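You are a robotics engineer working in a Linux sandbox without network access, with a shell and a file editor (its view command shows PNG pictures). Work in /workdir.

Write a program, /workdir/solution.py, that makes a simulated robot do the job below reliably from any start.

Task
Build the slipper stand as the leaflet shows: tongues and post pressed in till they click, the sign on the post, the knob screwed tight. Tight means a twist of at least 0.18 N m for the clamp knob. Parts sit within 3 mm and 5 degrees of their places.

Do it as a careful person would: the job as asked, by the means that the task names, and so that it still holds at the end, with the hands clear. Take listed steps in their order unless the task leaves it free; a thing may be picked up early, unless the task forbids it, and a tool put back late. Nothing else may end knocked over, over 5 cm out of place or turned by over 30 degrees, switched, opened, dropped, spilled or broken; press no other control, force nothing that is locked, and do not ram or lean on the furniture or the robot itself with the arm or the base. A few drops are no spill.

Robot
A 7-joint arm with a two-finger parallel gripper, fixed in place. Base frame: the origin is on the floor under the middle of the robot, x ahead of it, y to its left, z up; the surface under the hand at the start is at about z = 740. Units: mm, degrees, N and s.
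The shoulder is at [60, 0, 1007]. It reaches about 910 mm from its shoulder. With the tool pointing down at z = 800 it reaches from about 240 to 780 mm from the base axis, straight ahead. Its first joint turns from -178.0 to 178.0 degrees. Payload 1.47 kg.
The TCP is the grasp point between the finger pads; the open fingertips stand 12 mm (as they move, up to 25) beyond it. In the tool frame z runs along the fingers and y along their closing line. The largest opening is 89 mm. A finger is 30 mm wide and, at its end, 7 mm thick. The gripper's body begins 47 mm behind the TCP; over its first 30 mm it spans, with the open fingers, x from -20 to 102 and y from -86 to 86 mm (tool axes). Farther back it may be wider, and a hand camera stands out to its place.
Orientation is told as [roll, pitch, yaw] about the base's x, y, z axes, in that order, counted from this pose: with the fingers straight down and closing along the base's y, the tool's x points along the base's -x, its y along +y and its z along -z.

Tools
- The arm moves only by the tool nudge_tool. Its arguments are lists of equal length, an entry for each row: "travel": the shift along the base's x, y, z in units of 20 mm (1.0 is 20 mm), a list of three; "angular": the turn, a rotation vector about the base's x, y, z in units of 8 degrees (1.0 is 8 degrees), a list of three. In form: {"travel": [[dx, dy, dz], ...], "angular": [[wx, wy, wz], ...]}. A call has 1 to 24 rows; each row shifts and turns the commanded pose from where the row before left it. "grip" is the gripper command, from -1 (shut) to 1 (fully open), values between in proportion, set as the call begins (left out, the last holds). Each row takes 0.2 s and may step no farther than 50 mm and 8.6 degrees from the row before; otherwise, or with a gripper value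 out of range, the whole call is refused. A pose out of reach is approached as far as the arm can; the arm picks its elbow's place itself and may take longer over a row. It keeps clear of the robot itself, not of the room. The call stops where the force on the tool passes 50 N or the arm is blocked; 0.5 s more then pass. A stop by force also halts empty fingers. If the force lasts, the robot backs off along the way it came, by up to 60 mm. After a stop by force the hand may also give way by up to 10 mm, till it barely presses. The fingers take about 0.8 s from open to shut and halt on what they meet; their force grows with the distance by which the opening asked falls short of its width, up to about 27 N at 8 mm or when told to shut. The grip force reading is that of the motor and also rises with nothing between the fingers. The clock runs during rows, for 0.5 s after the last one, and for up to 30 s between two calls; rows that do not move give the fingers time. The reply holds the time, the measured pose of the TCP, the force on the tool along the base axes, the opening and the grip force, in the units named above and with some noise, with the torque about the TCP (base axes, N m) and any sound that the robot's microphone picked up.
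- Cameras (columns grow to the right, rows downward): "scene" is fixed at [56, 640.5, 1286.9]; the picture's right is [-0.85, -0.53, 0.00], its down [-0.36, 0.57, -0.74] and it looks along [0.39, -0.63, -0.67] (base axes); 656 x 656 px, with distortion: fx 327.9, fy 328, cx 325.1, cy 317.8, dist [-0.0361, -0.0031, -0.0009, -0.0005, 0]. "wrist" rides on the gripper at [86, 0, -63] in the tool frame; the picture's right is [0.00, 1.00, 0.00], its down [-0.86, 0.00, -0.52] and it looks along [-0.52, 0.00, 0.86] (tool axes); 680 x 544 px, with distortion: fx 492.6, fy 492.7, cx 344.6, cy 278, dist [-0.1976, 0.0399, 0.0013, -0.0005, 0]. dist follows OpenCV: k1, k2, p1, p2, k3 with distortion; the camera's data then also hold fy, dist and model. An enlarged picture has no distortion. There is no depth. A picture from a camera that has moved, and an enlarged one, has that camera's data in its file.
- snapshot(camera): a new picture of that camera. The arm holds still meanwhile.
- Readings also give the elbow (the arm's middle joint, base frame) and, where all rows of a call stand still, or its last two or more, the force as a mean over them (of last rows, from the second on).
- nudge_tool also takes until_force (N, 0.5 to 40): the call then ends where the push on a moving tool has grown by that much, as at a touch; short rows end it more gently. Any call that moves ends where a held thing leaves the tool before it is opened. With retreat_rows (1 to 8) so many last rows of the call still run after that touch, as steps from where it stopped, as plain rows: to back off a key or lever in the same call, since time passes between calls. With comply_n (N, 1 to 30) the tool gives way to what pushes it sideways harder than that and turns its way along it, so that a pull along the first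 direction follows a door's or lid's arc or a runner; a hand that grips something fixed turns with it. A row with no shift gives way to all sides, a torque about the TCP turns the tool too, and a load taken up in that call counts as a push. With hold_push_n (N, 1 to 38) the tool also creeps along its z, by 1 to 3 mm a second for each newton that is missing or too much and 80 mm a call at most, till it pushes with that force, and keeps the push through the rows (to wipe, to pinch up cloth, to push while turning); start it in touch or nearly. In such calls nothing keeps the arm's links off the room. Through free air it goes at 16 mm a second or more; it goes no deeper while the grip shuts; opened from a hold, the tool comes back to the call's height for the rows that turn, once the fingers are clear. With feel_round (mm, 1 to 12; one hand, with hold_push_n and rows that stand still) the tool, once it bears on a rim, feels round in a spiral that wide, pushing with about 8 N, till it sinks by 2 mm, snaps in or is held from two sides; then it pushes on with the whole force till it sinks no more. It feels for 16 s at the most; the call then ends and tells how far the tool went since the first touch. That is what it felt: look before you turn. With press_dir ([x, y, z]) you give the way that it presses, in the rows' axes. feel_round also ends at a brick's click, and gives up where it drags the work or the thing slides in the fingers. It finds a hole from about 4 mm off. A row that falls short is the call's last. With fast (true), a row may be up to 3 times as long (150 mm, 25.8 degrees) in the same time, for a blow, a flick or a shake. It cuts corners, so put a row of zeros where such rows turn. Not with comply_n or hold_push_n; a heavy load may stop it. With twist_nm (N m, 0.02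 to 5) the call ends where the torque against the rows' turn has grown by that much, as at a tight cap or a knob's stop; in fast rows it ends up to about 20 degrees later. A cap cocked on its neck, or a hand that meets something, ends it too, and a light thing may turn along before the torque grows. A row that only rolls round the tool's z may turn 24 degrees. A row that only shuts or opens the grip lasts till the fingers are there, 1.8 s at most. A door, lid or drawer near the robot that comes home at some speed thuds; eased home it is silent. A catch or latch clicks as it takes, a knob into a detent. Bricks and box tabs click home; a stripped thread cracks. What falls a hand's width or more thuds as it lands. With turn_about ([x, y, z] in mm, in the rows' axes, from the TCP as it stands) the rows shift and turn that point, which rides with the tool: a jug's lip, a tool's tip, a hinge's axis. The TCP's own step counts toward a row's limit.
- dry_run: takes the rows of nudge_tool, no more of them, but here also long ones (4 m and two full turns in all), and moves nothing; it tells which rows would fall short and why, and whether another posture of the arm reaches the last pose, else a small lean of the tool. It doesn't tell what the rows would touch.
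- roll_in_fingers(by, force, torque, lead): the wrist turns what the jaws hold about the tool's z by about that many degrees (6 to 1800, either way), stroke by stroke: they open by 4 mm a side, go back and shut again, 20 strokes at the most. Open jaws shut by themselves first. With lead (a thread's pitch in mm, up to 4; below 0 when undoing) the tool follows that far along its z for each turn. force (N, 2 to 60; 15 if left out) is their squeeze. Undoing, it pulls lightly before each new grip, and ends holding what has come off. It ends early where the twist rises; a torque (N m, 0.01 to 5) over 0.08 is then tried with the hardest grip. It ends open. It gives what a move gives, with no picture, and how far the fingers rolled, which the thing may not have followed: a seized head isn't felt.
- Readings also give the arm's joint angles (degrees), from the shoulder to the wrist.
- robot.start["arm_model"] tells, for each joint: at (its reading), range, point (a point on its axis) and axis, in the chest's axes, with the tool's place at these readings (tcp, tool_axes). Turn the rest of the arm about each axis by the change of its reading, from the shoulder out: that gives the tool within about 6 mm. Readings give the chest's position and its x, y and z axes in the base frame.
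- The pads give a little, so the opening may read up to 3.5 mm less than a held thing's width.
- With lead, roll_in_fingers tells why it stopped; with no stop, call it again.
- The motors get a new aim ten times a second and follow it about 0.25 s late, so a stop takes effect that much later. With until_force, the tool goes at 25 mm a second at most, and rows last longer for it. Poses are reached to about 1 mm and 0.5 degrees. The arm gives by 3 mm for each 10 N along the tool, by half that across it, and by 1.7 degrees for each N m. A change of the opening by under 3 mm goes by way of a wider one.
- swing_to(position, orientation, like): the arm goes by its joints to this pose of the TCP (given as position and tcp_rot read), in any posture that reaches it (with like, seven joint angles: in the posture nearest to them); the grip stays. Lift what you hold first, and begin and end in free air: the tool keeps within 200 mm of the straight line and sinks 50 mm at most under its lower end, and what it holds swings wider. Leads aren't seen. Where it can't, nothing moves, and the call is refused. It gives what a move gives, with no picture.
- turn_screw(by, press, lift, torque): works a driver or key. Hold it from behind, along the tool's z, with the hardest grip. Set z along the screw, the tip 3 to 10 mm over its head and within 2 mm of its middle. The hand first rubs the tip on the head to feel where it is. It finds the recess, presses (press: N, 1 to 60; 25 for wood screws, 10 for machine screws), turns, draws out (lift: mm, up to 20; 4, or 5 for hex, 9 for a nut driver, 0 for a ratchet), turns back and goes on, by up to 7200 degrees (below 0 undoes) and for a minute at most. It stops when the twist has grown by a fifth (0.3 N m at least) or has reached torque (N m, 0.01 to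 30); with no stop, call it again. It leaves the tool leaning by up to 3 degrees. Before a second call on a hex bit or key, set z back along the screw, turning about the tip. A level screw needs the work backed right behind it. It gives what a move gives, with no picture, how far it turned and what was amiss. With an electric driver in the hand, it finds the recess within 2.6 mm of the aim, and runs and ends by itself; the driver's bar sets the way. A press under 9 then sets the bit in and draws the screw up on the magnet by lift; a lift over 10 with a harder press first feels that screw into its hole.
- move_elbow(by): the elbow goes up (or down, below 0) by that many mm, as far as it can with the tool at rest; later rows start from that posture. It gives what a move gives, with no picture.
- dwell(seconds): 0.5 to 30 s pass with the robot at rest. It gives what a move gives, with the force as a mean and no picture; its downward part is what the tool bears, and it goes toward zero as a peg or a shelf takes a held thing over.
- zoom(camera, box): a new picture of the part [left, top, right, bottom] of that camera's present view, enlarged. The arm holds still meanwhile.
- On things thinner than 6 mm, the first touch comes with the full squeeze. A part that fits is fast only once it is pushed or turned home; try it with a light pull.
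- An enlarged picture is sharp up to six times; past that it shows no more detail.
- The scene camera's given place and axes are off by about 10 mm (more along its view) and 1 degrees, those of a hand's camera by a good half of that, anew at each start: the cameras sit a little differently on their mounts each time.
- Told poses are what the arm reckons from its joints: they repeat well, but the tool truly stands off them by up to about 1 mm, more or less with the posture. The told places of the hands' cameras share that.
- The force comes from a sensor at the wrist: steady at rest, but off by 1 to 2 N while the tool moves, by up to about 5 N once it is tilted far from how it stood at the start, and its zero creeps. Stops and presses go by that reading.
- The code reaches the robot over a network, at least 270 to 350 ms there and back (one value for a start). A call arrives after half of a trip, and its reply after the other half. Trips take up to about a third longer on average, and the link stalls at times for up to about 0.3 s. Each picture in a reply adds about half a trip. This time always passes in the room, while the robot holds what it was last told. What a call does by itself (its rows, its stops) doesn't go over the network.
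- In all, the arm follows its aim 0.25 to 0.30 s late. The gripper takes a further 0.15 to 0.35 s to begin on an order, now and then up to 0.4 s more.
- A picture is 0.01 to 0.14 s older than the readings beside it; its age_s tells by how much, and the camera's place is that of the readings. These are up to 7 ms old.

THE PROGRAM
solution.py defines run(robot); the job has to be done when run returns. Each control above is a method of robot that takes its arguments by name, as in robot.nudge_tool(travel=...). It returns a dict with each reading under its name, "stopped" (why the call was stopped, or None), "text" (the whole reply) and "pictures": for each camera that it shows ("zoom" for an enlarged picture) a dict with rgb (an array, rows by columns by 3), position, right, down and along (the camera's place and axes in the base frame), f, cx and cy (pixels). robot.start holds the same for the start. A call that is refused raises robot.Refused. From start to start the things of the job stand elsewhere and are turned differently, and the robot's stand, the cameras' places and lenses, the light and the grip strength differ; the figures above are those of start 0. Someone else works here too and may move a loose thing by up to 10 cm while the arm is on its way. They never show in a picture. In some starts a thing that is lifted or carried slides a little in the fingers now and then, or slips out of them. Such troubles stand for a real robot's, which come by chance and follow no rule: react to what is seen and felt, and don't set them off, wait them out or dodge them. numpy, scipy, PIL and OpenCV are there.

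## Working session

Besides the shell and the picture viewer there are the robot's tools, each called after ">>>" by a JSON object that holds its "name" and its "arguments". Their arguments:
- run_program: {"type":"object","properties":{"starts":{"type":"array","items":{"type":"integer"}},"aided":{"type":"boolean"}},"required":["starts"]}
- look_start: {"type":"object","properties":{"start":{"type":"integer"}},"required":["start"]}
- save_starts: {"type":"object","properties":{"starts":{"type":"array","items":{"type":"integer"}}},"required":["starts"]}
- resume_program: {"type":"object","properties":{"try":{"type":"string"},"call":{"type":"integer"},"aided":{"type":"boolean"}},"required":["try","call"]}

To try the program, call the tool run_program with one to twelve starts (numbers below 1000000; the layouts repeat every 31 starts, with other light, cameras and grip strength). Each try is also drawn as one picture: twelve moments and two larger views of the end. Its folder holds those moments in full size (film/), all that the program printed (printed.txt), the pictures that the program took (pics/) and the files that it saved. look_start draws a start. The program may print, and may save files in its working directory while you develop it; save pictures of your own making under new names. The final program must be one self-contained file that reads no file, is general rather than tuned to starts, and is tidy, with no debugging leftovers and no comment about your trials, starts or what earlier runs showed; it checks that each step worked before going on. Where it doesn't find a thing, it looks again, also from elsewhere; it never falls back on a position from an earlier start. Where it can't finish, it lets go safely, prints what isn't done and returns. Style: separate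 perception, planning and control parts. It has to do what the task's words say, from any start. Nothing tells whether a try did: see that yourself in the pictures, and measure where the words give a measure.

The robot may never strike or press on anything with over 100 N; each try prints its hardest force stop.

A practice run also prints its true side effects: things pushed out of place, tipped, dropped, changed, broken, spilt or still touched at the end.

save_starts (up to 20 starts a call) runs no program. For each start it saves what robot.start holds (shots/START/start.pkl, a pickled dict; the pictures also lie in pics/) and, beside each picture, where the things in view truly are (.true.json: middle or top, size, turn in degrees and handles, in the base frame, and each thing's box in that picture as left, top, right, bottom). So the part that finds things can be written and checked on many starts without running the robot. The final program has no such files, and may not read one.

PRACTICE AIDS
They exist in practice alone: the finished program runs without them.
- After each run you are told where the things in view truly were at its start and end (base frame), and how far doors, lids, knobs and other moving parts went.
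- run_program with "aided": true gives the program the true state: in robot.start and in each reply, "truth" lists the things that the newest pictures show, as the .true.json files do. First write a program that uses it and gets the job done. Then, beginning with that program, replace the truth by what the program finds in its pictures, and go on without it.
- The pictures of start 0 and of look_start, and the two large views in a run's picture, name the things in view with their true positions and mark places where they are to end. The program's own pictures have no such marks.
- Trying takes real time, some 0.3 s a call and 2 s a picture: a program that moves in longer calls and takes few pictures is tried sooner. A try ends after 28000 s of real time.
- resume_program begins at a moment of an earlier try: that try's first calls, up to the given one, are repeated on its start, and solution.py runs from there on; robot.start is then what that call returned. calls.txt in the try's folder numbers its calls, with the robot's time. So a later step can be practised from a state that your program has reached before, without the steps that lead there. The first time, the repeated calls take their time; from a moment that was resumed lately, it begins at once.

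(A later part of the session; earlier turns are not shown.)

```bash
cd /workdir && ./build.sh && cat src/10_models.py src/30_world.py
```

```text
"""Builds the slipper stand: long tongues, post, short tongues, sign, clamp knob.

Perception  finds the parts by colour in the hand camera's pictures and fits their outlines.
Planning    chooses grips, spots for regripping and clear paths over a height map of the table.
Control     moves the arm and the fingers.
The job     takes the leaflet's steps in order and checks each one.

Units are mm, degrees and N. A pose is a 4 x 4 matrix in the robot's base frame.
"""
import collections
import contextlib
import copy
import functools
import itertools

import cv2
import numpy as np
from scipy.spatial import ConvexHull
from scipy.spatial.transform import Rotation, Slerp


# ======================================================================================
# Geometry and the shapes of the kit
# ======================================================================================

X, Y, Z = np.eye(3)
UP = Z
PAINTS = TABLE, WHITE, WOOD, PINK, BLUE, RED, OTHER, GREY, DARK = range(9)


def make_pose(axes=np.eye(3), origin=(0, 0, 0)):
    pose = np.eye(4)
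    pose[:3, :3], pose[:3, 3] = axes, origin
    return pose


def shift(x=0.0, y=0.0, z=0.0):
    return make_pose(origin=(x, y, z))


def turn(axis, angle):
    return make_pose(Rotation.from_euler(axis, angle, degrees=True).as_matrix())


def twist(step, about=np.zeros(3)):
    """The motion that turns by step[3:] (radians) about a point, then shifts by step[:3]."""
    axes = Rotation.from_rotvec(step[3:]).as_matrix()
    return make_pose(axes, about - axes @ about + step[:3])


def inverse(pose):
    return make_pose(pose[:3, :3].T, -pose[:3, :3].T @ pose[:3, 3])


def transform(pose, points):
    return np.asarray(points, float) @ pose[:3, :3].T + pose[:3, 3]


def unit(vectors):
    return vectors / (np.linalg.norm(vectors, axis=-1, keepdims=True) + 1e-12)


def bearing(vector):
    return np.degrees(np.arctan2(vector[1], vector[0]))


def gap(one, other, point=(0, 0, 0)):
    """How far a point moves, and by what angle, from one pose to another."""
    angle = Rotation.from_matrix(one[:3, :3].T @ other[:3, :3]).magnitude()
    return np.linalg.norm(transform(one, point) - transform(other, point)), np.degrees(angle)


def nearest_axis(direction):
    best = np.abs(direction).argmax()
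    return np.eye(3)[best] * np.sign(direction[best])


def box(x, y, z):
    """Corners of a box; a side is given as its two ends or as a size centred on zero."""
    sides = [side if np.ndim(side) else (-side / 2, side / 2) for side in (x, y, z)]
    return np.array(list(itertools.product(*sides)), float)


def prism(radius, z, sides):
    angles = (np.arange(sides) + 0.5) * 2 * np.pi / sides
    return np.array([[radius * np.cos(a), radius * np.sin(a), h] for a in angles for h in z])


def spread(start, end, spacing):
    """Evenly spaced points along a line, clear of its ends."""
    count = max(1, int(np.linalg.norm(end - start) / spacing))
    return start + np.outer((np.arange(count) + 0.5) / count, end - start)


class Solid:
    """A convex piece with points along its edges and the two face normals at each."""

    def __init__(self, corners, paints=(), bevel=0.0, spacing=3.0):
        self.corners, self.paints, self.bevel = corners, paints, bevel
        hull = ConvexHull(corners)
        self.planes = np.unique(hull.equations.round(6), axis=0)
        rows = []
        for face, neighbours in enumerate(hull.neighbors):
            for other in neighbours[neighbours > face]:
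                normals = hull.equations[[face, other], :3]
                if normals[0] @ normals[1] < 0.9999:
                    start, end = corners[np.intersect1d(hull.simplices[face], hull.simplices[other])]
                    rows += [[point, unit(end - start), *normals] for point in spread(start, end, spacing)]
        self.edges = np.array(rows)

    def outline(self, eye):
        """Points of the silhouette as seen from eye, with their outward normals."""
        point, along, left, right = self.edges.transpose(1, 0, 2)
        sight = eye - point
        keep = (sight * left).sum(1) * (sight * right).sum(1) < 0
        corner = ((left + right) / (1 + (left * right).sum(1))[:, None])[keep]
        out = unit(np.cross(along[keep], sight[keep]))
        jut = (out * corner).sum(1, keepdims=True)
        out = out * np.sign(jut)
        return point[keep] - self.bevel * (np.abs(jut) - 1) * out, along[keep], out

    def crossings(self, eye, points, margin=0.0):
        """Where the rays from eye to points enter and leave this piece, grown by margin; 1 is at the points."""
        at_eye = self.planes[:, :3] @ eye + self.planes[:, 3] - margin
        slope = (points - eye) @ self.planes[:, :3].T
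        crossing = -at_eye / np.where(np.abs(slope) < 1e-9, 1e-9, slope)
        return np.where(slope < 0, crossing, 0).max(1), np.where(slope >= 0, crossing, np.inf).min(1)

    def hides(self, eye, points, margin):
        enters, leaves = self.crossings(eye, points, margin)
        return enters < np.minimum(leaves, 1)


class Mark:
    """A rectangle on a face that looks along +-z or +-y: a socket's mouth or a label."""

    def __init__(self, centre, size, normal, paints):
        self.paints, self.normal = paints, np.array(normal, float)
        first = np.array([1.0, 0.0, 0.0])
        second = np.cross(self.normal, first)
        self.corners = np.array([np.add(centre, a * first * size[0] / 2 + b * second * size[1] / 2)
                                 for a, b in ((-1, -1), (1, -1), (1, 1), (-1, 1))])
        rows = []
        for start, end in zip(self.corners, np.roll(self.corners, -1, axis=0)):
            along = unit(end - start)
            rows += [[point, along, np.cross(along, self.normal)]
                     for point in spread(start + along, end - along, 2.0 if max(size) < 50 else 4.0)]
        self.edges = np.array(rows)

    def outline(self, eye):
        sight = unit(eye - self.corners.mean(0))
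        return self.edges[:len(self.edges) if sight @ self.normal > 0.2 else 0].transpose(1, 0, 2)


class Shape:
    """A part. Its x runs across it and its z points up once it is mounted.

    It looks alike when turned about z by period. Its rests are the ways to lay it down: the first is the
    one it is mounted from, and each of the others is a step away from an earlier one. Its inks are the
    paints that it has on its marks alone.
    """

    def __init__(self, name, solids, rests, marks=(), inks=(), period=180):
        self.name, self.solids, self.marks, self.inks = name, solids, marks, inks
        self.paints = solids[0].paints
        self.corners = np.vstack([solid.corners for solid in solids])
        self.size = np.ptp(self.corners, axis=0)
        self.middle = self.corners.min(0) + self.size / 2
        self.edge_points = np.vstack([solid.edges[:, 0] for solid in solids])
        self.skin = np.vstack([self.corners, self.edge_points[::3]])
        self.rests, self.alike = rests, [turn('z', angle) for angle in range(0, 360, period)]


def tongue_shape(name, paint, length, width, tenon):
    radius, foot = width / 2, tenon / 2 + 4
    half = [(foot, TENON), (radius, TENON + 0.55 * (length - TENON))]
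    half += [(radius * np.cos(a), length - radius + radius * np.sin(a)) for a in np.radians(range(0, 91, 15))]
    blade = np.unique(np.round([[side * x, y, z] for x, z in half for side in (-1, 1) for y in (-6, 6)], 6), axis=0)
    solids = [Solid(blade, (paint,), 1.2), Solid(box(tenon, 12, (0, TENON)), (WOOD,), 1.2, 2.0)]
    return Shape(name, solids, rests=(FLAT, *TOPPLING, ON_EDGE))


TENON = 16.0
UPRIGHT, INVERTED, FLAT, ON_EDGE = np.eye(4), turn('x', 180), turn('x', -90), turn('y', 90)
TOPPLING = [FLAT @ turn('z', lean) for lean in (38, -38)]

LONG_SOCKETS = [(-66.0, 42.0), (66.0, 42.0)]
SHORT_SOCKETS = [(-66.0, -42.0), (66.0, -42.0)]
BASE = Shape('base', [Solid(box(240, 150, (-26, 0)), (WOOD, PINK), 1.2, 5.0)], rests=(UPRIGHT,), marks=[
    Mark((0, -64, 0), (200, 14), UP, (PINK, WHITE)),
    Mark((0, 0, -0.5), (18.8, 12.8), UP, (DARK,)),
    *[Mark((x, y, -0.5), (30.8, 12.8), UP, (DARK,)) for x, y in LONG_SOCKETS],
    *[Mark((x, y, -0.5), (20.8, 12.8), UP, (DARK,)) for x, y in SHORT_SOCKETS]])
LONG = tongue_shape('long tongue', BLUE, 181.0, 52.0, 30.0)
SHORT = tongue_shape('short tongue', PINK, 131.0, 44.0, 20.0)
POST = Shape('post', rests=(FLAT, *TOPPLING, ON_EDGE), solids=[
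    Solid(box(24, 18, (TENON, 206)), (WOOD,), 1.2),
    Solid(box(18, 12, (0, TENON)), (WOOD,), 1.2, 2.0),
    Solid(box(14, 10, (206, 239)), (WOOD,), 0.3, 2.0),
    Solid(prism(2.9, (239, 253), 12))])
SIGN = Shape('sign', rests=(UPRIGHT, ON_EDGE, FLAT, INVERTED), inks=(RED, PINK),
             solids=[Solid(box(110, 24, (0, 36)), (WHITE, GREY, RED, PINK), 1.0)],
             marks=[Mark((0, 0, 35.5), (15, 11), UP, (DARK,)), Mark((0, 0, 0.5), (15, 11), -UP, (DARK,)),
                    Mark((0, 12, 18), (110, 36), Y, ()), Mark((0, -12, 18), (110, 36), -Y, ())])
KNOB = Shape('knob', rests=(UPRIGHT, FLAT, INVERTED), period=30, solids=[
    Solid(np.vstack([prism(15.4, (15.5, 26.5), 12), prism(13.9, (14, 28), 12)]), (DARK, GREY), 0.0, 2.0),
    Solid(prism(11.0, (0, 14), 24), (DARK, GREY), 1.2, 2.0)])

ORDER, PLUGS = (LONG, LONG, POST, SHORT, SHORT, SIGN, KNOB), (LONG, POST, SHORT)
SIGN_ON_POST, KNOB_ON_POST = shift(z=206), shift(z=242)
SEATS = [shift(x, y, -TENON) for x, y in (*LONG_SOCKETS, (0, 0), *SHORT_SOCKETS)]
SEATS += [SEATS[2] @ SIGN_ON_POST, SEATS[2] @ KNOB_ON_POST]
THREAD_LENGTH, THREAD_PITCH, TIGHT = 6.0, 1.0, 0.25


def resting(shape, rest, level):
    """The shape in one of its rests, its middle over the origin and its length along x."""
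    spans = np.ptp(transform(rest, shape.corners), axis=0)
    pose = turn('z', 90 if spans[1] > spans[0] + 5 else 0) @ rest
    middle = transform(pose, shape.middle)
    return shift(-middle[0], -middle[1], level - transform(pose, shape.corners)[:, 2].min()) @ pose


def laid_flat(shape, pose, level):
    """The pose that a part settles into when it is let go at this pose."""
    down = max((turned[:3, :3] @ nearest_axis(-turned[2, :3]) for turned in pose @ np.array(shape.alike)), key=lambda d: -d[2])
    pose = twist(np.r_[0, 0, 0, Rotation.align_vectors([-UP], [down])[0].as_rotvec()], transform(pose, shape.middle)) @ pose
    return shift(z=level - transform(pose, shape.corners)[:, 2].min()) @ pose


# ======================================================================================
# The hand
# ======================================================================================

FULL_OPENING = 88.8
CAMERA_IN_TOOL = make_pose(np.column_stack([[0, 1, 0], [-0.8557, 0, -0.5175], [-0.5175, 0, 0.8557]]), (86, 0, -63))


def fingertip(opening):
    """How far the fingertips stand beyond the TCP: they swing out as they shut."""
    return np.sqrt(55.0 ** 2 - (opening / 2 - 9) ** 2) - 29.9


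def finger_boxes(opening):
    """Both fingers, from tip to knuckle, as boxes in the tool frame."""
    steps = [(30, 0, 7, 0, 16), (30, 0, 14, 16, 36), (28, -1, 23, 36, 52), (16, 5, 34, 48, 62), (14, 10, 43, 60, 92)]
    tip, half = fingertip(opening), opening / 2
    return [box(width, (side * (half + inner), side * (half + outer)), (tip - high, tip - low))
            for side in (-1, 1) for width, inner, outer, low, high in steps]


def palm_boxes():
    """The gripper's body, the box on its back and the camera with its bracket."""
    return [box(44, 100, (-75, -47)), box(60, 108, (-110, -75)), box(78, 108, (-155, -110)),
            box((-60, -30), 42, (-130, -78)), box((72, 112), 32, (-92, -52)), box((35, 85), 14, (-128, -82))]
class Part:
    """One piece of the kit: lying at a pose, held, mounted at a seat on the base, or lost since its last pose."""

    def __init__(self, shape):
        self.shape, self.pose, self.seat, self.last_pose = shape, None, None, None
        self.vain_searches = 0

    def lose(self, last_pose):
        self.pose, self.seat, self.last_pose = None, None, last_pose


class World:
    """What the pictures have shown: the base, the parts, which cells of the table are free, and which were not at first."""

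    CELL, CORNER, CELLS = 2.0, np.array([100.0, -860.0]), (480, 860)
    UNSEEN, FREE, HIDDEN, TAKEN = range(4)

    def __init__(self, level):
        self.level = level
        self.base = None
        self.parts = [Part(shape) for shape in ORDER]
        self.cells = np.full(self.CELLS, self.UNSEEN, np.uint8)
        self.clutter, self.oddments = np.ones((2, *self.CELLS), bool)

    def pose_of(self, part):
        return part.pose if part.seat is None else self.base @ part.seat

    def mounted(self, shape):
        return [part for part in self.parts if part.shape is shape and part.seat is not None]

    def loose(self, shape):
        return [part for part in self.parts if part.shape is shape and part.seat is None]

    def free_seats(self, shape):
        """Where a part of this shape may go, in each of the turns that look alike."""
        if shape in (SIGN, KNOB):
            seats = [post.seat @ (SIGN_ON_POST if shape is SIGN else KNOB_ON_POST) for post in self.mounted(POST)]
        else:
            seats = [seat for seat, owner in zip(SEATS, ORDER)
                     if owner is shape and all(gap(seat, part.seat)[0] > 5 for part in self.mounted(shape))]
        return [seat @ alike for seat in seats for alike in shape.alike]

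    def seat_at(self, shape, pose, distance, angle):
        """The free seat that a part at this pose is so near to, or None."""
        for seat in self.free_seats(shape):
            if np.less(gap(self.base @ seat, pose), (distance, angle)).all():
                return seat
        return None

    def over_base(self, part):
        points = transform(inverse(self.base) @ part.pose, part.shape.skin)
        return (np.abs(points[:, :2]) < BASE.size[:2] / 2).all(1).any()

    def things(self, but=()):
        """Shapes and poses of the base and of all parts whose place is known."""
        known = [(BASE, self.base)] if self.base is not None and BASE not in but else []
        return known + [(part.shape, self.pose_of(part)) for part in self.parts
                        if part not in but and self.pose_of(part) is not None]

    def just_before(self, part):
        """The world as it will be when a part's turn has come, and that part's double in it."""
        later = copy.copy(self)
        later.parts = [copy.copy(other) for other in self.parts]
        double = later.parts[self.parts.index(part)]
        for other, seat in zip(later.parts, SEATS):
            if other is not double and ORDER.index(other.shape) <= ORDER.index(part.shape):
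                other.pose, other.seat = None, seat
        return later, double

    def index(self, points):
        cell = ((points[..., :2] - self.CORNER) / self.CELL + 0.5).astype(int)
        return np.clip(cell[..., 0], 0, self.CELLS[0] - 1), np.clip(cell[..., 1], 0, self.CELLS[1] - 1)

    def map_table(self, views, in_hand=()):
        """A cell is free if any view shows the table there, and taken if they show a strange thing."""
        grid = np.dstack([*(np.indices(self.CELLS) * self.CELL + self.CORNER[:, None, None]),
                          np.full(self.CELLS, self.level)])
        free, strange, hidden = np.zeros((3, *self.CELLS), bool)
        for view in views:
            pixels, depth = view.project(grid)
            sorts = np.where(view.labels == TABLE, self.FREE, self.TAKEN).astype(np.uint8)
            sorts[view.cover(self.things(), 9) & (view.labels != TABLE)] = self.HIDDEN
            sorts[~view.usable | view.cover(in_hand, 25)] = self.UNSEEN
            steep = np.linalg.norm(grid[..., :2] - view.eye[:2], axis=2) < 1.3 * (view.eye[2] - self.level)
            seen = sample(sorts, pixels, cv2.INTER_NEAREST) * (steep & (depth > 20))
            free |= seen == self.FREE
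            strange |= seen == self.TAKEN
            hidden |= seen == self.HIDDEN
        strange_wide = cv2.morphologyEx((strange & ~free).astype(np.uint8), cv2.MORPH_OPEN, disc(2)) > 0
        self.cells[(hidden | strange) & (self.cells == self.UNSEEN)] = self.HIDDEN
        self.cells[hidden & grow(self.covered(), 8)] = self.HIDDEN
        self.cells[strange_wide] = self.TAKEN
        self.cells[free] = self.FREE
        self.clutter &= grow(self.large(self.blocked()), 10) | self.oddments

    def blocked(self):
        return np.isin(self.cells, (self.UNSEEN, self.TAKEN))

    def large(self, cells):
        """Those of the cells that hang together over more ground than a part could cover."""
        _, numbers, stats, _ = cv2.connectedComponentsWithStats(cells.astype(np.uint8), connectivity=4)
        return cells & (stats[:, cv2.CC_STAT_AREA] * self.CELL ** 2 > 12000)[numbers]

    def note_clutter(self):
        """Notes the ground that doesn't belong to the kit; while a part is missing, a small thing may be that part."""
        large = self.large(self.blocked())
        self.oddments = self.blocked() & ~large & all(part.pose is not None for part in self.parts)
        self.clutter = large | self.oddments

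    def plan(self, corners):
        """The cells under a convex body."""
        cells, patch = (corners[:, 1::-1] - self.CORNER[::-1]) / self.CELL, np.zeros(self.CELLS, np.uint8)
        return cv2.fillConvexPoly(patch, cv2.convexHull((cells * 8).astype(np.int32)), 1, shift=3) > 0

    def stamp(self, heights, things):
        """Raises a height map to the tops of things."""
        for shape, pose in things:
            for solid in shape.solids:
                corners, planes = transform(pose, solid.corners), solid.planes @ inverse(pose)
                patch, roofs = np.nonzero(self.plan(corners)), planes[planes[:, 2] > 0.2]
                tops = -((np.transpose(patch) * self.CELL + self.CORNER) @ roofs[:, :2].T + roofs[:, 3]) / roofs[:, 2]
                heights[patch] = np.maximum(heights[patch], tops.min(1, initial=corners[:, 2].max()))
        return heights

    def covered(self, but=()):
        """The cells under the base and the parts."""
        return self.stamp(np.zeros(self.CELLS, np.float32), self.things(but)) > 0

    def ground(self):
        """The top of what a fallen part can lie on: the table, the base with its sockets and the other loose parts."""
        things = self.things(but=[part for part in self.parts if part.seat is not None])
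        ground = self.stamp(np.full(self.CELLS, self.level, np.float32), things)
        for socket in BASE.marks[1:]:
            ground[self.plan(transform(self.base, socket.corners))] = self.base[2, 3] - TENON
        return cv2.erode(ground, disc(1))

    def heights(self, but=()):
        """The top of whatever stands on each cell.

        Small strange things count as low. Large clutter and unseen ground count as rising steeply away
        from the robot, as a leaning leaflet does; beside the table's ends they count as walls.
        """
        blocked = self.blocked()
        large, rows = self.large(blocked & self.clutter), np.arange(self.CELLS[0])[:, None]
        open_ground = cv2.morphologyEx((~large).astype(np.uint8), cv2.MORPH_OPEN, disc(5)) > 0
        last_open = np.maximum.accumulate(np.where(open_ground, rows, -1), axis=0)
        rise = np.where(large & (last_open >= 0), 1.6 * self.CELL * (rows - last_open), 0)
        rise[:, ~open_ground.any(0)] = 2000
        return self.stamp((self.level + blocked * 30 + rise).astype(np.float32), self.things(but))

    def room(self, but=()):
        """For each cell, how far it lies within bare table; below zero, how far outside."""
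        bare = ~(self.covered(but) | self.blocked())
        within, outside = (cv2.distanceTransform(cells.astype(np.uint8), cv2.DIST_L2, 5) for cells in (bare, ~bare))
        return (within - outside) * self.CELL
```

```bash
cd /workdir && sed -n 1,330p src/60_job.py
```

```text
# ======================================================================================
# The job
# ======================================================================================

class Mover:
    """Takes the hand, with what it holds, along clear paths, and takes pictures."""

    def __init__(self, robot):
        self.robot = robot
        self.arm, self.camera = Arm(robot), Camera()
        self.world = World(level=740.0)
        self.planner = Planner(Kinematics(robot.start), self.world)
        self.held, self.in_hand = None, None

    def load(self):
        """The held part as things in the base frame."""
        return [(self.held.shape, self.arm.pose @ self.in_hand)] if self.held else []

    def skin(self):
        carried = [transform(self.in_hand, self.held.shape.skin)] if self.held else []
        return np.vstack([hand_skin(self.arm.opening), *carried])

    def posture(self):
        """The arm's joints, as the planner's model has them for the present pose."""
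        joints = self.planner.kinematics.adapt(self.arm.pose, self.arm.joints)
        return self.arm.joints if joints is None else joints

    def check_hold(self):
        if self.held and self.arm.dropped:
            part, self.held = self.held, None
            part.lose(self.arm.pose @ self.in_hand)
            self.arm.open_to(RELEASE)
            raise Setback(f'the {part.shape.name} slipped out of the fingers')

    def check_move(self, arrived):
        self.check_hold()
        if not arrived:
            raise Setback(f"the arm fell short: {self.arm.reading['stopped'] or 'out of reach'}")

    def swing_through(self, postures):
        """Goes from one posture to the next by the joints, in legs so short that the arm keeps to the plan."""
        arm, kinematics = self.arm, self.planner.kinematics
        for start, end in itertools.pairwise(postures):
            legs = int(np.ceil(np.degrees(np.abs(end - start).max()) / 60))
            for before, after in itertools.pairwise(np.linspace(start, end, legs + 1)):
                poses = kinematics.forward(np.linspace(before, after, 12))[0]
                arrived = arm.swing(poses[-1], after)
                self.check_move(arm.follow([arm.pose, *poses[1:]]) if arrived is None else arrived)

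    def travel(self, goal, like=None, opening=None):
        """Takes the tool to goal along a clear path.

        like is a posture to keep to there; empty fingers go to opening as soon as they are clear.
        """
        arm = self.arm
        path = self.planner.path(arm.pose, self.posture(), goal, self.skin() if opening is None else hand_skin(opening), like)
        if path is None:
            raise NoPath('there is no clear path')
        self.swing_through(path[0])
        if opening is not None and abs(arm.opening - opening) > 3:
            arm.open_to(opening)
        self.swing_through(path[1])

    def look(self):
        picture = self.arm.picture()
        self.check_hold()
        return View(self.camera, picture, self.arm.pose, self.arm.opening)

    def look_from(self, poses):
        """Views past the held part from those of the tool poses that can be reached."""
        views = []
        for pose in poses:
            if pose is not None:
                with contextlib.suppress(NoPath):
                    self.travel(pose)
                    views.append(self.look().mask_load(self.load()))
        return views

    def look_round(self, target, distance, sides):
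        """Views of a point from several sides, each given by its yaw from the robot's line and its slants."""
        return self.look_from(self.planner.outlook(target, distance, self.posture(), self.skin(), slants,
                                                   [bearing(target) + yaw + play for play in (-20, 0, 20)])
                              for yaw, slants in sides)


class Scout(Mover):
    """Keeps the picture of the world true: finds the kit, and finds again what has moved or fallen."""

    def survey_poses(self):
        """High outlooks that cover the table within reach, beginning on the hand's side."""
        side = 1 if self.arm.pose[1, 3] > 0 else -1
        round_trip = [(450, 34), (630, 30), (630, 0), (630, -30), (450, -34), (450, 0)]
        return [turn('z', side * azimuth) @ shift(radius, 0, self.world.level + 385) @ turn('z', 180) @ turn('y', 36) @ TOOL_DOWN
                for radius, azimuth in round_trip]

    def first_survey(self):
        """Pictures of the table before anything is known of it: the hand stays up high."""
        shots = []
        for goal in self.survey_poses():
            self.swing_through([self.arm.joints, self.planner.kinematics.solve(goal, self.arm.joints)])
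            shots.append((self.arm.picture(), self.arm.pose, self.arm.opening))
        self.camera.learn_colours([shot[0] for shot in shots])
        return [View(self.camera, *shot) for shot in shots]

    def get_bearings(self):
        """Finds the base, calibrates the camera on it, and then finds the parts."""
        world = self.world
        views = self.first_survey()
        self.locate_base(views)
        self.find_parts(views)
        views += self.look_round(world.base[:3, 3], 270, [(100, (0, 12, 24)), (260, (0, 12, 24)), (180, (26,)), (180, (-14,))])
        pose, good_views = calibrate(self.camera, world.base, views)
        if good_views < 4:
            self.camera.mount = np.eye(4)
            raise Setback('the views of the base do not agree')
        world.base, world.level = pose, pose[2, 3] - BASE.size[2]
        self.find_parts(views)

    def locate_base(self, views):
        pose = find_base(views, self.world.level)
        if pose is None:
            raise Setback('the base is not to be seen')
        self.world.base = fit_pose(BASE, pose, views, ON_TABLE, reach=12.0).pose

    def find_parts(self, views):
        """Finds the parts as they are laid out, and maps the rest of the table afresh."""
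        world = self.world
        backdrops = [Backdrop(view, [(BASE, world.base)]) for view in views]
        for shape in (LONG, SHORT, POST, SIGN, KNOB):
            poses = iter(detect(backdrops, shape, world.level))
            for part in world.loose(shape):
                part.pose = next(poses, None)
                for backdrop in backdrops if part.pose is not None else ():
                    backdrop.add(shape, part.pose)
        world.cells[:] = world.UNSEEN
        world.map_table(views)
        world.note_clutter()

    def backdrops(self, views, but):
        return [Backdrop(view, self.world.things(but=[but])) for view in views]

    def survey(self):
        """Looks the whole table over again."""
        world = self.world
        views = self.look_from(self.survey_poses())
        if not views:
            raise Setback('there is no way to an outlook')
        if fit_pose(BASE, world.base, views, ON_TABLE, world.things(but=[BASE]), reach=1.5).agreement < 0.6:
            self.locate_base(views)
        world.map_table(views)
        return views

    def take_stock(self):
        """Finds the parts that are lost, and then those that turn out to have left their places."""
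        world, views = self.world, self.survey()
        lying = [part for part in world.parts if part.pose is not None]
        for part in [part for part in world.parts if world.pose_of(part) is None]:
            self.search(part, views)
        for part in lying:
            match = paint_match(self.backdrops(views, part), part.shape, part.pose)
            if match is not None and match < 0.65:
                part.lose(part.pose)
                self.search(part, views)

    def likely_places(self, part, views):
        """Where a lost part may be: at a seat close to its last pose, where the views hint at it, or under that pose."""
        shape, world = part.shape, self.world
        last = [] if part.last_pose is None else [part.last_pose]
        seats = [world.base @ seat for seat in world.free_seats(shape)
                 if any(gap(world.base @ seat, pose, shape.middle)[0] < 80 for pose in last)]
        hinted = distinct(shape, Search(shape, self.backdrops(views, part), world).candidates(), 80)[:2]
        poses = (hinted + seats if shape in PLUGS else seats + hinted) + [laid_flat(shape, pose, world.level) for pose in last]
        return [transform(pose, shape.middle) for pose in distinct(shape, poses, 80)]

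    def search(self, part, views):
        """Looks for a lost part where it is likely to be, and then for more hints from closer by."""
        if any(self.inspect(part, place) for place in self.likely_places(part, views)) or part.vain_searches > 1:
            return
        places = [transform(turn('z', azimuth), (radius, 0, self.world.level))
                  for radius, side in ((380, 1), (580, -1), (780, 1)) for azimuth in range(-44 * side, 45 * side, 22 * side)]
        views = self.look_from(self.planner.outlook(place, 340, self.posture(), self.skin()) for place in places)
        self.world.map_table(views)
        part.vain_searches += not any(self.inspect(part, place) for place in self.likely_places(part, views))

    def identify(self, part, views):
        """The pose at which views from several sides show a lost part, however it lies, or None."""
        shape, world, backdrops = part.shape, self.world, self.backdrops(views, part)
        seats = world.free_seats(shape)[::len(shape.alike)]
        hints = [world.base @ seat @ shift(z=height) for seat in seats for height in (0, 8, 16, 33)]
        hints += detect(backdrops, shape, world.level)[:1] + ([] if part.last_pose is None else [part.last_pose])
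        pose = Search(shape, backdrops, world).best_pose(hints)
        if pose is not None and shape is SIGN and not word_upright(backdrops, pose):
            return pose @ shift(z=SIGN.size[2]) @ INVERTED
        return pose

    def inspect(self, part, place, final=False):
        """Looks at a place from all round, and tells whether the part was found; it is looked at again if off to the side."""
        shape, world = part.shape, self.world
        views = self.look_round(place, 320, [(yaw, (31, 20, 12)) for yaw in (60, 180, 300)] + [(180, (0, -12))])
        if len(views) < 3:
            views += self.look_round(place, 320, [(yaw, (0, -12, 12)) for yaw in (120, 240)])
        pose = self.identify(part, views) if len(views) > 1 else None
        if pose is None:
            return False
        if not final and np.linalg.norm((transform(pose, shape.middle) - place)[:2]) > 90:
            return self.inspect(part, transform(pose, shape.middle), final=True)
        part.pose = pose
        if shape not in PLUGS and world.seat_at(shape, pose, 3 if shape is SIGN else 9, 5 if shape is SIGN else 20) is not None:
            part.pose, part.seat = None, inverse(world.base) @ pose
        world.map_table(views)
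        return True

    def sight(self, part, view):
        """Refines the pose of a loose part from close by, and makes sure that it is still there."""
        shape, (backdrop,) = part.shape, self.backdrops([view], part)
        fit = fit_pose(shape, part.pose, [view], ON_TABLE, backdrop.things, reach=7.0)
        match, share = overlap(backdrop, shape, part.pose)
        if fit.agreement > 0.5 and overlap(backdrop, shape, fit.pose)[0] > max(0.65, match - 0.05):
            part.pose = fit.pose
        elif match < 0.75 and share > 0.1:
            part.lose(part.pose)
            raise Setback(f'the {shape.name} is no longer where it was')
        self.world.map_table([view])

    def feel_out(self, view):
        """Measures how the held part sits in the fingers; tells whether the view showed that."""
        shape, tool, rated = self.held.shape, view.tool, []
        pads = transform(tool, (0, 0, 15))
        for reach, swing in ((4.0, 0), (12.0, 0), (8.0, 6), (8.0, -6), (8.0, 12), (8.0, -12), (8.0, 20), (8.0, -20)):
            guess = twist(np.r_[0, 0, 0, np.radians(swing) * tool[:3, 1]], pads) @ tool @ self.in_hand
            fit = fit_pose(shape, guess, [view], IN_HAND, reach=reach, axes=tool[:3, :3], about=pads)
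            if fit.agreement > 0.45 + 0.1 * bool(swing):
                rated.append((fit.agreement + fit.weakest / 2 - 0.15 * bool(swing), fit.pose))
            if fit.agreement > 0.75 and fit.weakest > 0.68:
                break
        if not rated:
            return False
        self.in_hand = inverse(tool) @ max(rated, key=lambda entry: entry[0])[1]
        slope = Rotation.align_vectors([-Z], [self.in_hand[:3, 2]])[0]
        if shape is KNOB and np.degrees(slope.magnitude()) < 4:
            self.in_hand[:3, :3] = slope.as_matrix() @ self.in_hand[:3, :3]
        return True

    def check_base(self, view, reach):
        """Refines the base's pose from a view past the held part."""
        others = self.world.things(but=[BASE]) + self.load()
        fit = fit_pose(BASE, self.world.base, [view], (2, 2, 0.5, 0.05, 0.05, 0.5), others, reach)
        if fit.agreement < 0.5:
            raise Setback('the base is no longer where it was')
        self.world.base = fit.pose

    def refine_seat(self, part, view, reach):
        """Measures how a mounted part sits on the base; tells whether the view shows it there."""
        world = self.world
        pose = world.pose_of(part)
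        fit = fit_pose(part.shape, pose, [view], SEATED, world.things(but=[part]) + self.load(), reach, about=pose[:3, 3])
        if fit.agreement > 0.5:
            part.seat = inverse(world.base) @ fit.pose
        return fit.agreement > 0.5

    def check_seat(self, part):
        """Makes sure by a look that a part which has been let go is at its seat."""
        if not self.refine_seat(part, self.look(), 5.0):
            part.lose(self.world.pose_of(part))
            raise Setback(f'the {part.shape.name} is not where it should be')


class Handler(Scout):
    """Picks parts up and lays them down, till one is held in a grip fit for mounting."""

    def grasp(self, part, grip):
        """Shuts the fingers on a part; tells the force that the hand felt before that."""
        arm = self.arm
        out = way_out(grip.on(part.pose))
        self.travel(shift(*45 * out) @ grip.on(part.pose), grip.joints, grip.opening)
        self.sight(part, self.look())
        goal = grip.on(part.pose)
        self.check_move(arm.straight(shift(*30 * out) @ goal, 0.6))
        free = arm.force
        if not arm.straight(goal, 0.12, until_force=5):
            self.give_up(part, grip, 'the fingers met something on their way to')
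        arm.shut()
        if abs(arm.opening - grip.width) > 4:
            self.give_up(part, grip, 'the fingers missed')
        self.held, self.in_hand = part, inverse(grip.pose)
        return free

    def give_up(self, part, grip, why):
        """Backs out of a grip that has failed, and keeps from trying it again."""
        goal, self.held = grip.on(part.pose), None
        self.arm.open_to(grip.opening)
        self.arm.step(45 * way_out(goal), count=4)
        self.planner.shunned.append(goal)
        part.lose(part.pose)
        raise Setback(f'{why} the {part.shape.name}')

    def pick(self, part, grip):
        arm = self.arm
        self.grasp(part, grip)
        lifted = arm.straight(shift(z=30) @ arm.pose, 0.15, until_force=12)
        self.check_hold()
        if not lifted:
            self.give_up(part, grip, 'something holds down')
        part.pose = None

    def clearance(self, skin):
        return transform(self.arm.pose, skin)[:, 2].min() - self.world.level

    def put_down(self, spot, joints):
        """Lowers the held part onto the table at spot and lets it go."""
        arm, part = self.arm, self.held
        self.travel(shift(z=35) @ spot @ inverse(self.in_hand), joints)
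        view = self.look()
        doubt = 2.5 if self.feel_out(view) else 30.0
        self.world.map_table([view], self.load())
        arm.push(self.clearance(self.skin()) + doubt, 3.0, step=4.0)
        self.check_hold()
        if self.clearance(self.skin()) > 4 + doubt:
            raise Setback(f'something is in the way under the {part.shape.name}')
        lacking = -self.clearance(hand_skin(arm.opening + RELEASE))
        if lacking > 1:
            arm.step(lacking * UP)
        pose = arm.pose @ self.in_hand
        arm.open_to(arm.opening + RELEASE)
        self.held, part.pose = None, laid_flat(part.shape, pose, self.world.level)
        arm.straight(shift(*45 * way_out(arm.pose)) @ arm.pose, 0.6)
        if doubt > 10 or gap(pose, part.pose)[1] > 12:
            part.lose(pose)
            self.inspect(part, transform(pose, part.shape.middle))
```

```bash
cd /workdir && sed -n 331,660p src/60_job.py; cat src/50_control.py
```

```text
    def set_aside(self):
        """Frees the hand by laying the held part on bare table."""
        place = self.planner.drop_off(self.held, self.in_hand, self.arm.opening, self.posture())
        if place is None:
            raise Setback(f'there is no room to put the {self.held.shape.name} down')
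        self.put_down(*place)

    def make(self, move):
        self.pick(move.part, move.grip)
        if move.spot is not None:
            self.put_down(move.spot, move.joints)

    def work_loose(self, stroke):
        """Strokes a part out of a tight place with the shut fingertips, and finds it again."""
        arm, part = self.arm, stroke.part
        self.planner.shunned.append(stroke.start)
        self.travel(shift(z=35) @ stroke.start, stroke.joints, opening=0)
        if arm.push(35 + 5 * stroke.pressing, 2.5):
            arm.step(-1.6 * UP)
        arm.straight(shift(*stroke.way) @ arm.pose, 0.12, until_force=8)
        arm.straight(shift(z=35) @ arm.pose, 0.3, until_force=12)
        part.lose(shift(*stroke.way) @ part.pose)
        self.inspect(part, transform(part.last_pose, part.shape.middle))

    def take(self, shape):
        """Gets a part of this shape into a grip fit for mounting, by way of free spots if need be.

        One that has fallen on the base goes first, since it may cover a socket.
        """
        world, planner = self.world, self.planner
        for _ in range(10):
            parts = [part for part in world.loose(shape) if part.pose is not None]
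            parts = list(filter(world.over_base, parts)) or parts
            if not parts:
                raise Setback(f'no {shape.name} is to be seen')
            if not planner.final_grips(parts[0]):
                raise Setback(f'the place of the {shape.name} is out of reach')
            for plan, act in ((planner.taking, self.make), (planner.clearing, self.make), (planner.stroke, self.work_loose)):
                if moves := list(filter(None, (plan(part, self.posture()) for part in parts))):
                    act(min(moves, key=lambda move: move.cost))
                    break
            else:
                parts[0].lose(parts[0].pose)
                raise Setback(f'there is no way to take the {shape.name}')
            if self.held:
                return
        raise Setback(f'the {shape.name} does not come to lie well')

    def lay_out(self):
        """Moves early those parts that the growing stand would put out of reach."""
        for part in self.world.parts:
            world, double = self.world.just_before(part)
            later = Planner(self.planner.kinematics, world)
            if part.pose is not None and later.taking(double, self.posture()) is None:
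                finals, obstacles = later.final_grips(double), later.obstacles([double], 8.0)
                move = self.planner.relay(part, self.posture(), finals, obstacles, berth=110)
                if move:
                    self.make(move)


class Fitter(Handler):
    """Mounts the parts on the stand."""

    def tool_for(self, seat, height=0.0):
        """The tool's pose when the held part is that high over seat."""
        return self.world.base @ seat @ shift(z=height) @ inverse(self.in_hand)

    def height_over(self, seat):
        return self.arm.pose[2, 3] - self.tool_for(seat)[2, 3]

    def is_over(self, seat, height, distance, angle):
        return np.less(gap(self.arm.pose @ self.in_hand, self.world.base @ seat @ shift(z=height)), (distance, angle)).all()

    def take_aim(self, reach):
        """One look that measures both the held part and what it is to go on."""
        view = self.look()
        if not self.feel_out(view):
            raise Setback(f'the {self.held.shape.name} is not where it should be in the fingers')
        self.check_base(view, reach)
        return view

    def approach(self):
        """Brings the held part high over the best free seat, and tells which that is."""
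        shape = self.held.shape
        seat, joints, cost = self.planner.best_seat(self.held, self.in_hand, self.arm.opening, self.posture())
        if not np.isfinite(cost):
            raise Setback(f'the place of the {shape.name} is out of reach')
        self.travel(self.tool_for(seat, APPROACH[shape]), joints)
        self.take_aim(6.0)
        return seat

    def line_up(self, seat, height):
        """Brings the held part over its seat, as nearly as the arm can place it."""
        arm = self.arm
        if not self.planner.obstacles(sideways=0.0).hand_clear(self.tool_for(seat)[None], hand_skin(arm.opening))[0]:
            raise Setback(f'the {self.held.shape.name} has slid too far in the fingers')
        for _ in range(3):
            if not arm.straight(self.tool_for(seat, height), 0.5, until_force=8):
                arm.step(10 * UP)
            self.check_hold()
            if self.is_over(seat, height, 2.5, 1.0):
                return

    def hover(self, seat, height):
        """Holds the part over its seat, and corrects that till a picture bears it out."""
        for _ in range(4):
            self.line_up(seat, height)
            self.take_aim(2.5)
            if self.is_over(seat, height, 3.0, 1.5):
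                return
        raise Setback(f'the {self.held.shape.name} does not come over its place')

    def press(self, seat, force, steer=True):
        """Pushes the held part down to its seat, or till that force is met."""
        error = (self.world.base @ seat - self.arm.pose @ self.in_hand)[:3, 3]
        self.arm.push(max(-error[2], 0) + 0.3 * force, force, error[:2] * steer)
        self.check_hold()

    def feel_round(self, radius, force):
        self.arm.feel_round(radius, force)
        self.check_hold()

    def draw_out(self, seat, height):
        self.arm.straight(shift(z=height - self.height_over(seat)) @ self.arm.pose, 0.1, until_force=8)
        self.check_hold()

    def let_go(self, seat):
        part = self.held
        self.arm.open_to(self.arm.opening + RELEASE)
        self.held, part.pose, part.seat = None, None, seat
        postures = [self.planner.kinematics.adapt(self.arm.pose @ shift(z=-back), self.posture()) for back in (0, 25, 55)]
        self.swing_through([posture for posture in postures if posture is not None])

    def push_home(self, seat, free):
        """Presses on a part that is in its socket; tells whether it clicks, or else stands a light pull."""
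        arm = self.arm
        self.press(seat, 13.0, steer=False)
        if arm.clicked:
            return True
        arm.step((3 + 0.3 * (arm.force - free)[2]) * UP)
        self.check_hold()
        fast = (free - arm.force)[2] > 2.5 and self.height_over(seat) < 7
        if fast:
            arm.step(-3 * UP)
        return fast

    def plug(self):
        """Presses the held tongue or post into its socket till it clicks."""
        arm, part, seat, height = self.arm, self.held, self.approach(), TENON + 6
        for _ in range(5):
            self.hover(seat, height)
            free, arm.clicked = arm.force, False
            self.press(seat @ shift(y=1.6), 6.0)
            if not arm.clicked and self.height_over(seat) > TENON - 3.5:
                self.feel_round(3, 10)
            if arm.clicked or (self.height_over(seat) < TENON - 3.5 and self.push_home(seat, free)):
                self.let_go(seat)
                return self.check_seat(part)
            self.draw_out(seat, height)
        raise Setback(f'the {part.shape.name} does not click in')

    def plug_standing(self, part, seat):
        """Presses home a tongue or post that has fallen into its socket; if it won't click, keeps it in hand."""
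        ranked = self.planner.rank_grips(part, mounting_grips(part.shape), self.posture())
        if not ranked:
            raise Setback(f'there is no way to take the {part.shape.name}')
        free = self.grasp(part, ranked[0][1])
        seat, part.pose, self.arm.clicked = seat @ ranked[0][1].onset, None, False
        if self.push_home(seat, free):
            return self.let_go(seat)
        self.draw_out(seat, APPROACH[part.shape])

    def hang_sign(self):
        """Lowers the held sign over the stud till it sits on the post's shoulder."""
        arm, sign, (post,) = self.arm, self.held, self.world.mounted(POST)
        on_post = inverse(post.seat) @ self.approach()
        beside = min((arm.pose @ shift(-25, side) for side in (45, -45)), key=lambda pose: np.hypot(*pose[:2, 3]))
        if arm.straight(beside, 0.5):
            self.refine_seat(post, self.take_aim(3.0), 5.0)
        self.check_hold()
        seat = post.seat @ on_post
        for _ in range(4):
            self.hover(seat, 56)
            self.press(seat, 5.0)
            if self.height_over(seat) > 25:
                self.feel_round(4, 8)
            if 2.5 < self.height_over(seat) < 30:
                self.press(seat, 10.0, steer=False)
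            if self.height_over(seat) < 2.5:
                self.let_go(seat)
                return self.check_seat(sign)
            self.draw_out(seat, 56)
        raise Setback('the sign does not go down on the post')

    def start_knob(self):
        """Sets the held knob on the stud and turns it into the first of the thread."""
        arm, seat = self.arm, self.approach()
        for _ in range(5):
            self.hover(seat, 24)
            self.press(seat, 4.0)
            if self.height_over(seat) > THREAD_LENGTH + 2.5:
                self.feel_round(3, 6)
            if self.height_over(seat) < THREAD_LENGTH + 2.5:
                break
            self.draw_out(seat, 24)
        else:
            raise Setback('the knob does not go on the stud')
        axis = (arm.pose @ self.in_hand)[:3, 3]
        angles = np.radians(np.linspace(0, np.clip(150 - np.degrees(arm.joints[6]), 5, 90), 10))
        arm.follow([twist(np.r_[0, 0, 0, -angle * UP], axis) @ arm.pose for angle in angles], hold_push_n=3, twist_nm=0.1)
        self.check_hold()
        knob, pose = self.held, arm.pose @ self.in_hand
        arm.open_to(arm.opening + RELEASE)
        self.held, knob.seat = None, inverse(self.world.base) @ laid_flat(KNOB, pose, pose[2, 3])

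    def reach_knob(self, knob):
        """Brings the open fingers round the head of the mounted knob."""
        arm = self.arm
        goals = [grip.on(self.world.pose_of(knob)) for grip in mounting_grips(KNOB)]
        goal = min(goals, key=lambda pose: gap(pose, arm.pose)[1])
        if gap(goal, arm.pose)[0] > 12:
            joints, costs = self.planner.postures(goals, self.planner.obstacles(but=[knob]), PALM_SKIN, self.posture(), leaving=[45 * UP])
            grip = mounting_grips(KNOB)[costs.argmin()]
            self.travel(shift(z=45) @ goals[costs.argmin()], joints[costs.argmin()], KNOB.size[0] + RELEASE)
            self.check_seat(knob)
            goal = grip.on(self.world.pose_of(knob))
        if not arm.straight(goal, 0.12, until_force=6):
            raise Setback('the fingers met something on their way to the knob')

    def tighten(self):
        """Screws the knob down till the twist has risen twice running to what counts as tight."""
        arm, (knob,), (post,) = self.arm, self.world.mounted(KNOB), self.world.mounted(POST)
        self.reach_knob(knob)
        home = post.seat @ KNOB_ON_POST
        for _ in range(7):
            tight, rolled = arm.roll(720, TIGHT, THREAD_PITCH)
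            knob.seat[2, 3] = max(home[2, 3], knob.seat[2, 3] - rolled / 360 * THREAD_PITCH)
            if tight and rolled < 20:
                arm.straight(shift(z=55) @ arm.pose, 0.6)
                return self.check_seat(knob)
        raise Setback('the knob does not come tight')

    def mount(self, shape):
        world, to_do = self.world, len(self.world.loose(shape))
        for part in world.loose(shape) if shape in PLUGS and not self.held else ():
            seat = None if part.pose is None else world.seat_at(shape, part.pose, TENON - 2, 15)
            if seat is not None and not self.held:
                self.plug_standing(part, seat)
        if len(world.loose(shape)) == to_do:
            if not self.held:
                self.take(shape)
            {SIGN: self.hang_sign, KNOB: self.start_knob}.get(shape, self.plug)()


class Builder(Fitter):
    """Takes the leaflet's steps in order; after a setback it finds out how things stand and goes on from there."""

    def __init__(self, robot):
        super().__init__(robot)
        self.done = set()

    def steps_left(self):
        """The steps still to take, each as its name and its action."""
        steps = [('finding the kit', self.get_bearings), ('laying out the parts', self.lay_out)]
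        steps = [step for step in steps if step[0] not in self.done]
        steps += [(f'mounting the {part.shape.name}', functools.partial(self.mount, part.shape))
                  for part in self.world.parts if part.seat is None]
        return steps + [step for step in [('tightening the knob', self.tighten)] if step[0] not in self.done]

    def back_off(self):
        self.arm.straight(shift(z=60) @ self.arm.pose, 0.3, until_force=15)
        self.check_hold()

    def recover(self):
        """Backs off, frees the hand and finds out how things stand."""
        self.back_off()
        if self.held:
            self.survey()
            self.set_aside()
        if self.camera.calibrated:
            self.take_stock()

    def withdraw(self):
        """Puts down what is still held and takes the hand well clear."""
        for _ in range(3):
            try:
                if self.held:
                    self.set_aside()
                return self.travel(max(self.survey_poses()[::4], key=lambda pose: gap(pose, self.world.base)[0]))
            except Setback:
                with contextlib.suppress(Setback):
                    self.back_off()

    def build(self):
        setbacks, unsettled = collections.Counter(), False
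        while (steps := self.steps_left()) and setbacks[len(steps)] < 10:
            name, action = steps[0]
            try:
                if unsettled:
                    self.recover()
                else:
                    action()
                    self.done.add(name)
                unsettled = False
            except (Setback, ValueError, self.robot.Refused) as setback:
                print(f'setback while {name}: {setback}')
                setbacks[len(steps)] += 1
                unsettled = True
        if self.camera.calibrated:
            self.withdraw()
        print('not done: ' + ', '.join(name for name, _ in steps) if steps else 'the stand is built')


def run(robot):
    Builder(robot).build()
# ======================================================================================
# Control
# ======================================================================================

class Setback(Exception):
    """A step went wrong in a way that another try may mend."""


class NoPath(Setback):
    """The planner knows no clear way to a pose."""


class Arm:
    """The robot's controls in terms of poses, with its latest readings."""

    STILL = np.zeros((2, 6))

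    def __init__(self, robot):
        self.robot, self.reading = robot, robot.start
        self.clicked = False

    @property
    def pose(self):
        turned = Rotation.from_euler('xyz', self.reading['tcp_rot'], degrees=True).as_matrix()
        return make_pose(turned @ TOOL_DOWN[:3, :3], self.reading['position'])

    @property
    def joints(self):
        return np.radians(self.reading['joint angles'])

    @property
    def opening(self):
        return float(np.clip(self.reading['gripper_width'], 0, FULL_OPENING))

    @property
    def force(self):
        return np.array(self.reading.get('mean force', self.reading['force']), float)

    @property
    def dropped(self):
        """Whether the fingers have shut on nothing."""
        return self.opening < 4.5

    def _note(self, reading):
        self.reading = reading
        noises = [line for line in reading['text'].splitlines() if line.startswith('heard')]
        self.clicked |= any('snap' in line or 'click' in line for line in noises)

    def picture(self):
        return self.robot.snapshot(camera='wrist')['pictures']['wrist']

    @staticmethod
    def _arguments(rows):
        return {'travel': (rows[:, :3] / 20).tolist(), 'angular': (rows[:, 3:] / 8).tolist()}

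    def send(self, rows, **options):
        """Runs rows of shifts and turns; tells whether they all ran."""
        for first in range(0, len(rows), 24):
            self._note(self.robot.nudge_tool(**self._arguments(rows[first:first + 24]), **options))
            if self.reading['stopped'] or 'out of reach' in self.reading['text']:
                return False
        return True

    @staticmethod
    def rows_along(poses, pace=1.0):
        """Rows that follow the poses, starting and ending gently."""
        poses = np.array(poses)
        turns = Rotation.from_matrix(poses[:, :3, :3])
        lengths = np.maximum(np.linalg.norm(np.diff(poses[:, :3, 3], axis=0), axis=1) / 42,
                             np.degrees((turns[1:] * turns[:-1].inv()).magnitude()) / 7.8)
        marks = np.r_[0, np.cumsum(lengths + 1e-6)] / pace
        speeds = np.ones(int(marks[-1]) + 2)
        speeds[[0, -1]] = 0.5
        times = np.r_[0, np.cumsum(speeds)] / speeds.sum() * marks[-1] * (1 - 1e-9)
        places = np.column_stack([np.interp(times, marks, poses[:, k, 3]) for k in range(3)])
        turns = Slerp(marks, turns)(times)
        return np.hstack([np.diff(places, axis=0), (turns[1:] * turns[:-1].inv()).as_rotvec(degrees=True)])

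    def follow(self, poses, pace=1.0, **options):
        """Goes along the poses, and gives an arm that lags some more time."""
        arrived = self.send(np.vstack([self.rows_along(poses, pace), self.STILL]), **options)
        if arrived and 'hold_push_n' not in options and gap(self.pose, poses[-1])[0] > 3.5:
            return self.send(np.tile(self.STILL, (3, 1)))
        return arrived

    def straight(self, goal, pace=1.0, **options):
        return self.follow([self.pose, goal], pace, **options)

    def push(self, depth, force, aside=(0, 0), step=2.0):
        """Goes slowly down, and aside as it starts, until the force has grown; tells whether it met something."""
        count = max(1, int(np.ceil(depth / step)))
        rows = np.tile([0, 0, -depth / count, 0, 0, 0], (count, 1))
        rows[0, :2] = aside
        return not self.send(rows, until_force=force)

    def feel_round(self, radius, force):
        """Feels for a hole under the held part, and pushes the part down into it."""
        self.send(np.zeros((4, 6)), hold_push_n=force, feel_round=radius, press_dir=[0, 0, -1])

    def step(self, shift_by, count=2):
        return self.send(np.vstack([np.tile(np.r_[shift_by, 0, 0, 0] / count, (count, 1)), self.STILL]))

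    def open_to(self, opening):
        self.send(self.STILL[:1], grip=float(np.clip(2 * opening / FULL_OPENING - 1, -1, 1)))

    def shut(self):
        self.open_to(0)

    def roll(self, angle, torque, pitch):
        """Screws what is between the jaws; tells whether the twist rose to that torque, and the angle rolled."""
        self._note(self.robot.roll_in_fingers(by=angle, force=15, torque=torque, lead=pitch))
        return 'torque asked' in (self.reading['stopped'] or ''), abs(self.reading['fingers rolled'])

    def swing(self, goal, joints):
        """Goes to goal in the posture nearest to joints; tells whether it got there, or None if refused."""
        angles = Rotation.from_matrix((goal @ TOOL_DOWN)[:3, :3]).as_euler('xyz', degrees=True)
        try:
            self._note(self.robot.swing_to(position=goal[:3, 3].tolist(), orientation=angles.tolist(),
                                           like=np.degrees(joints).tolist()))
        except self.robot.Refused:
            return None
        return not self.reading['stopped']
```

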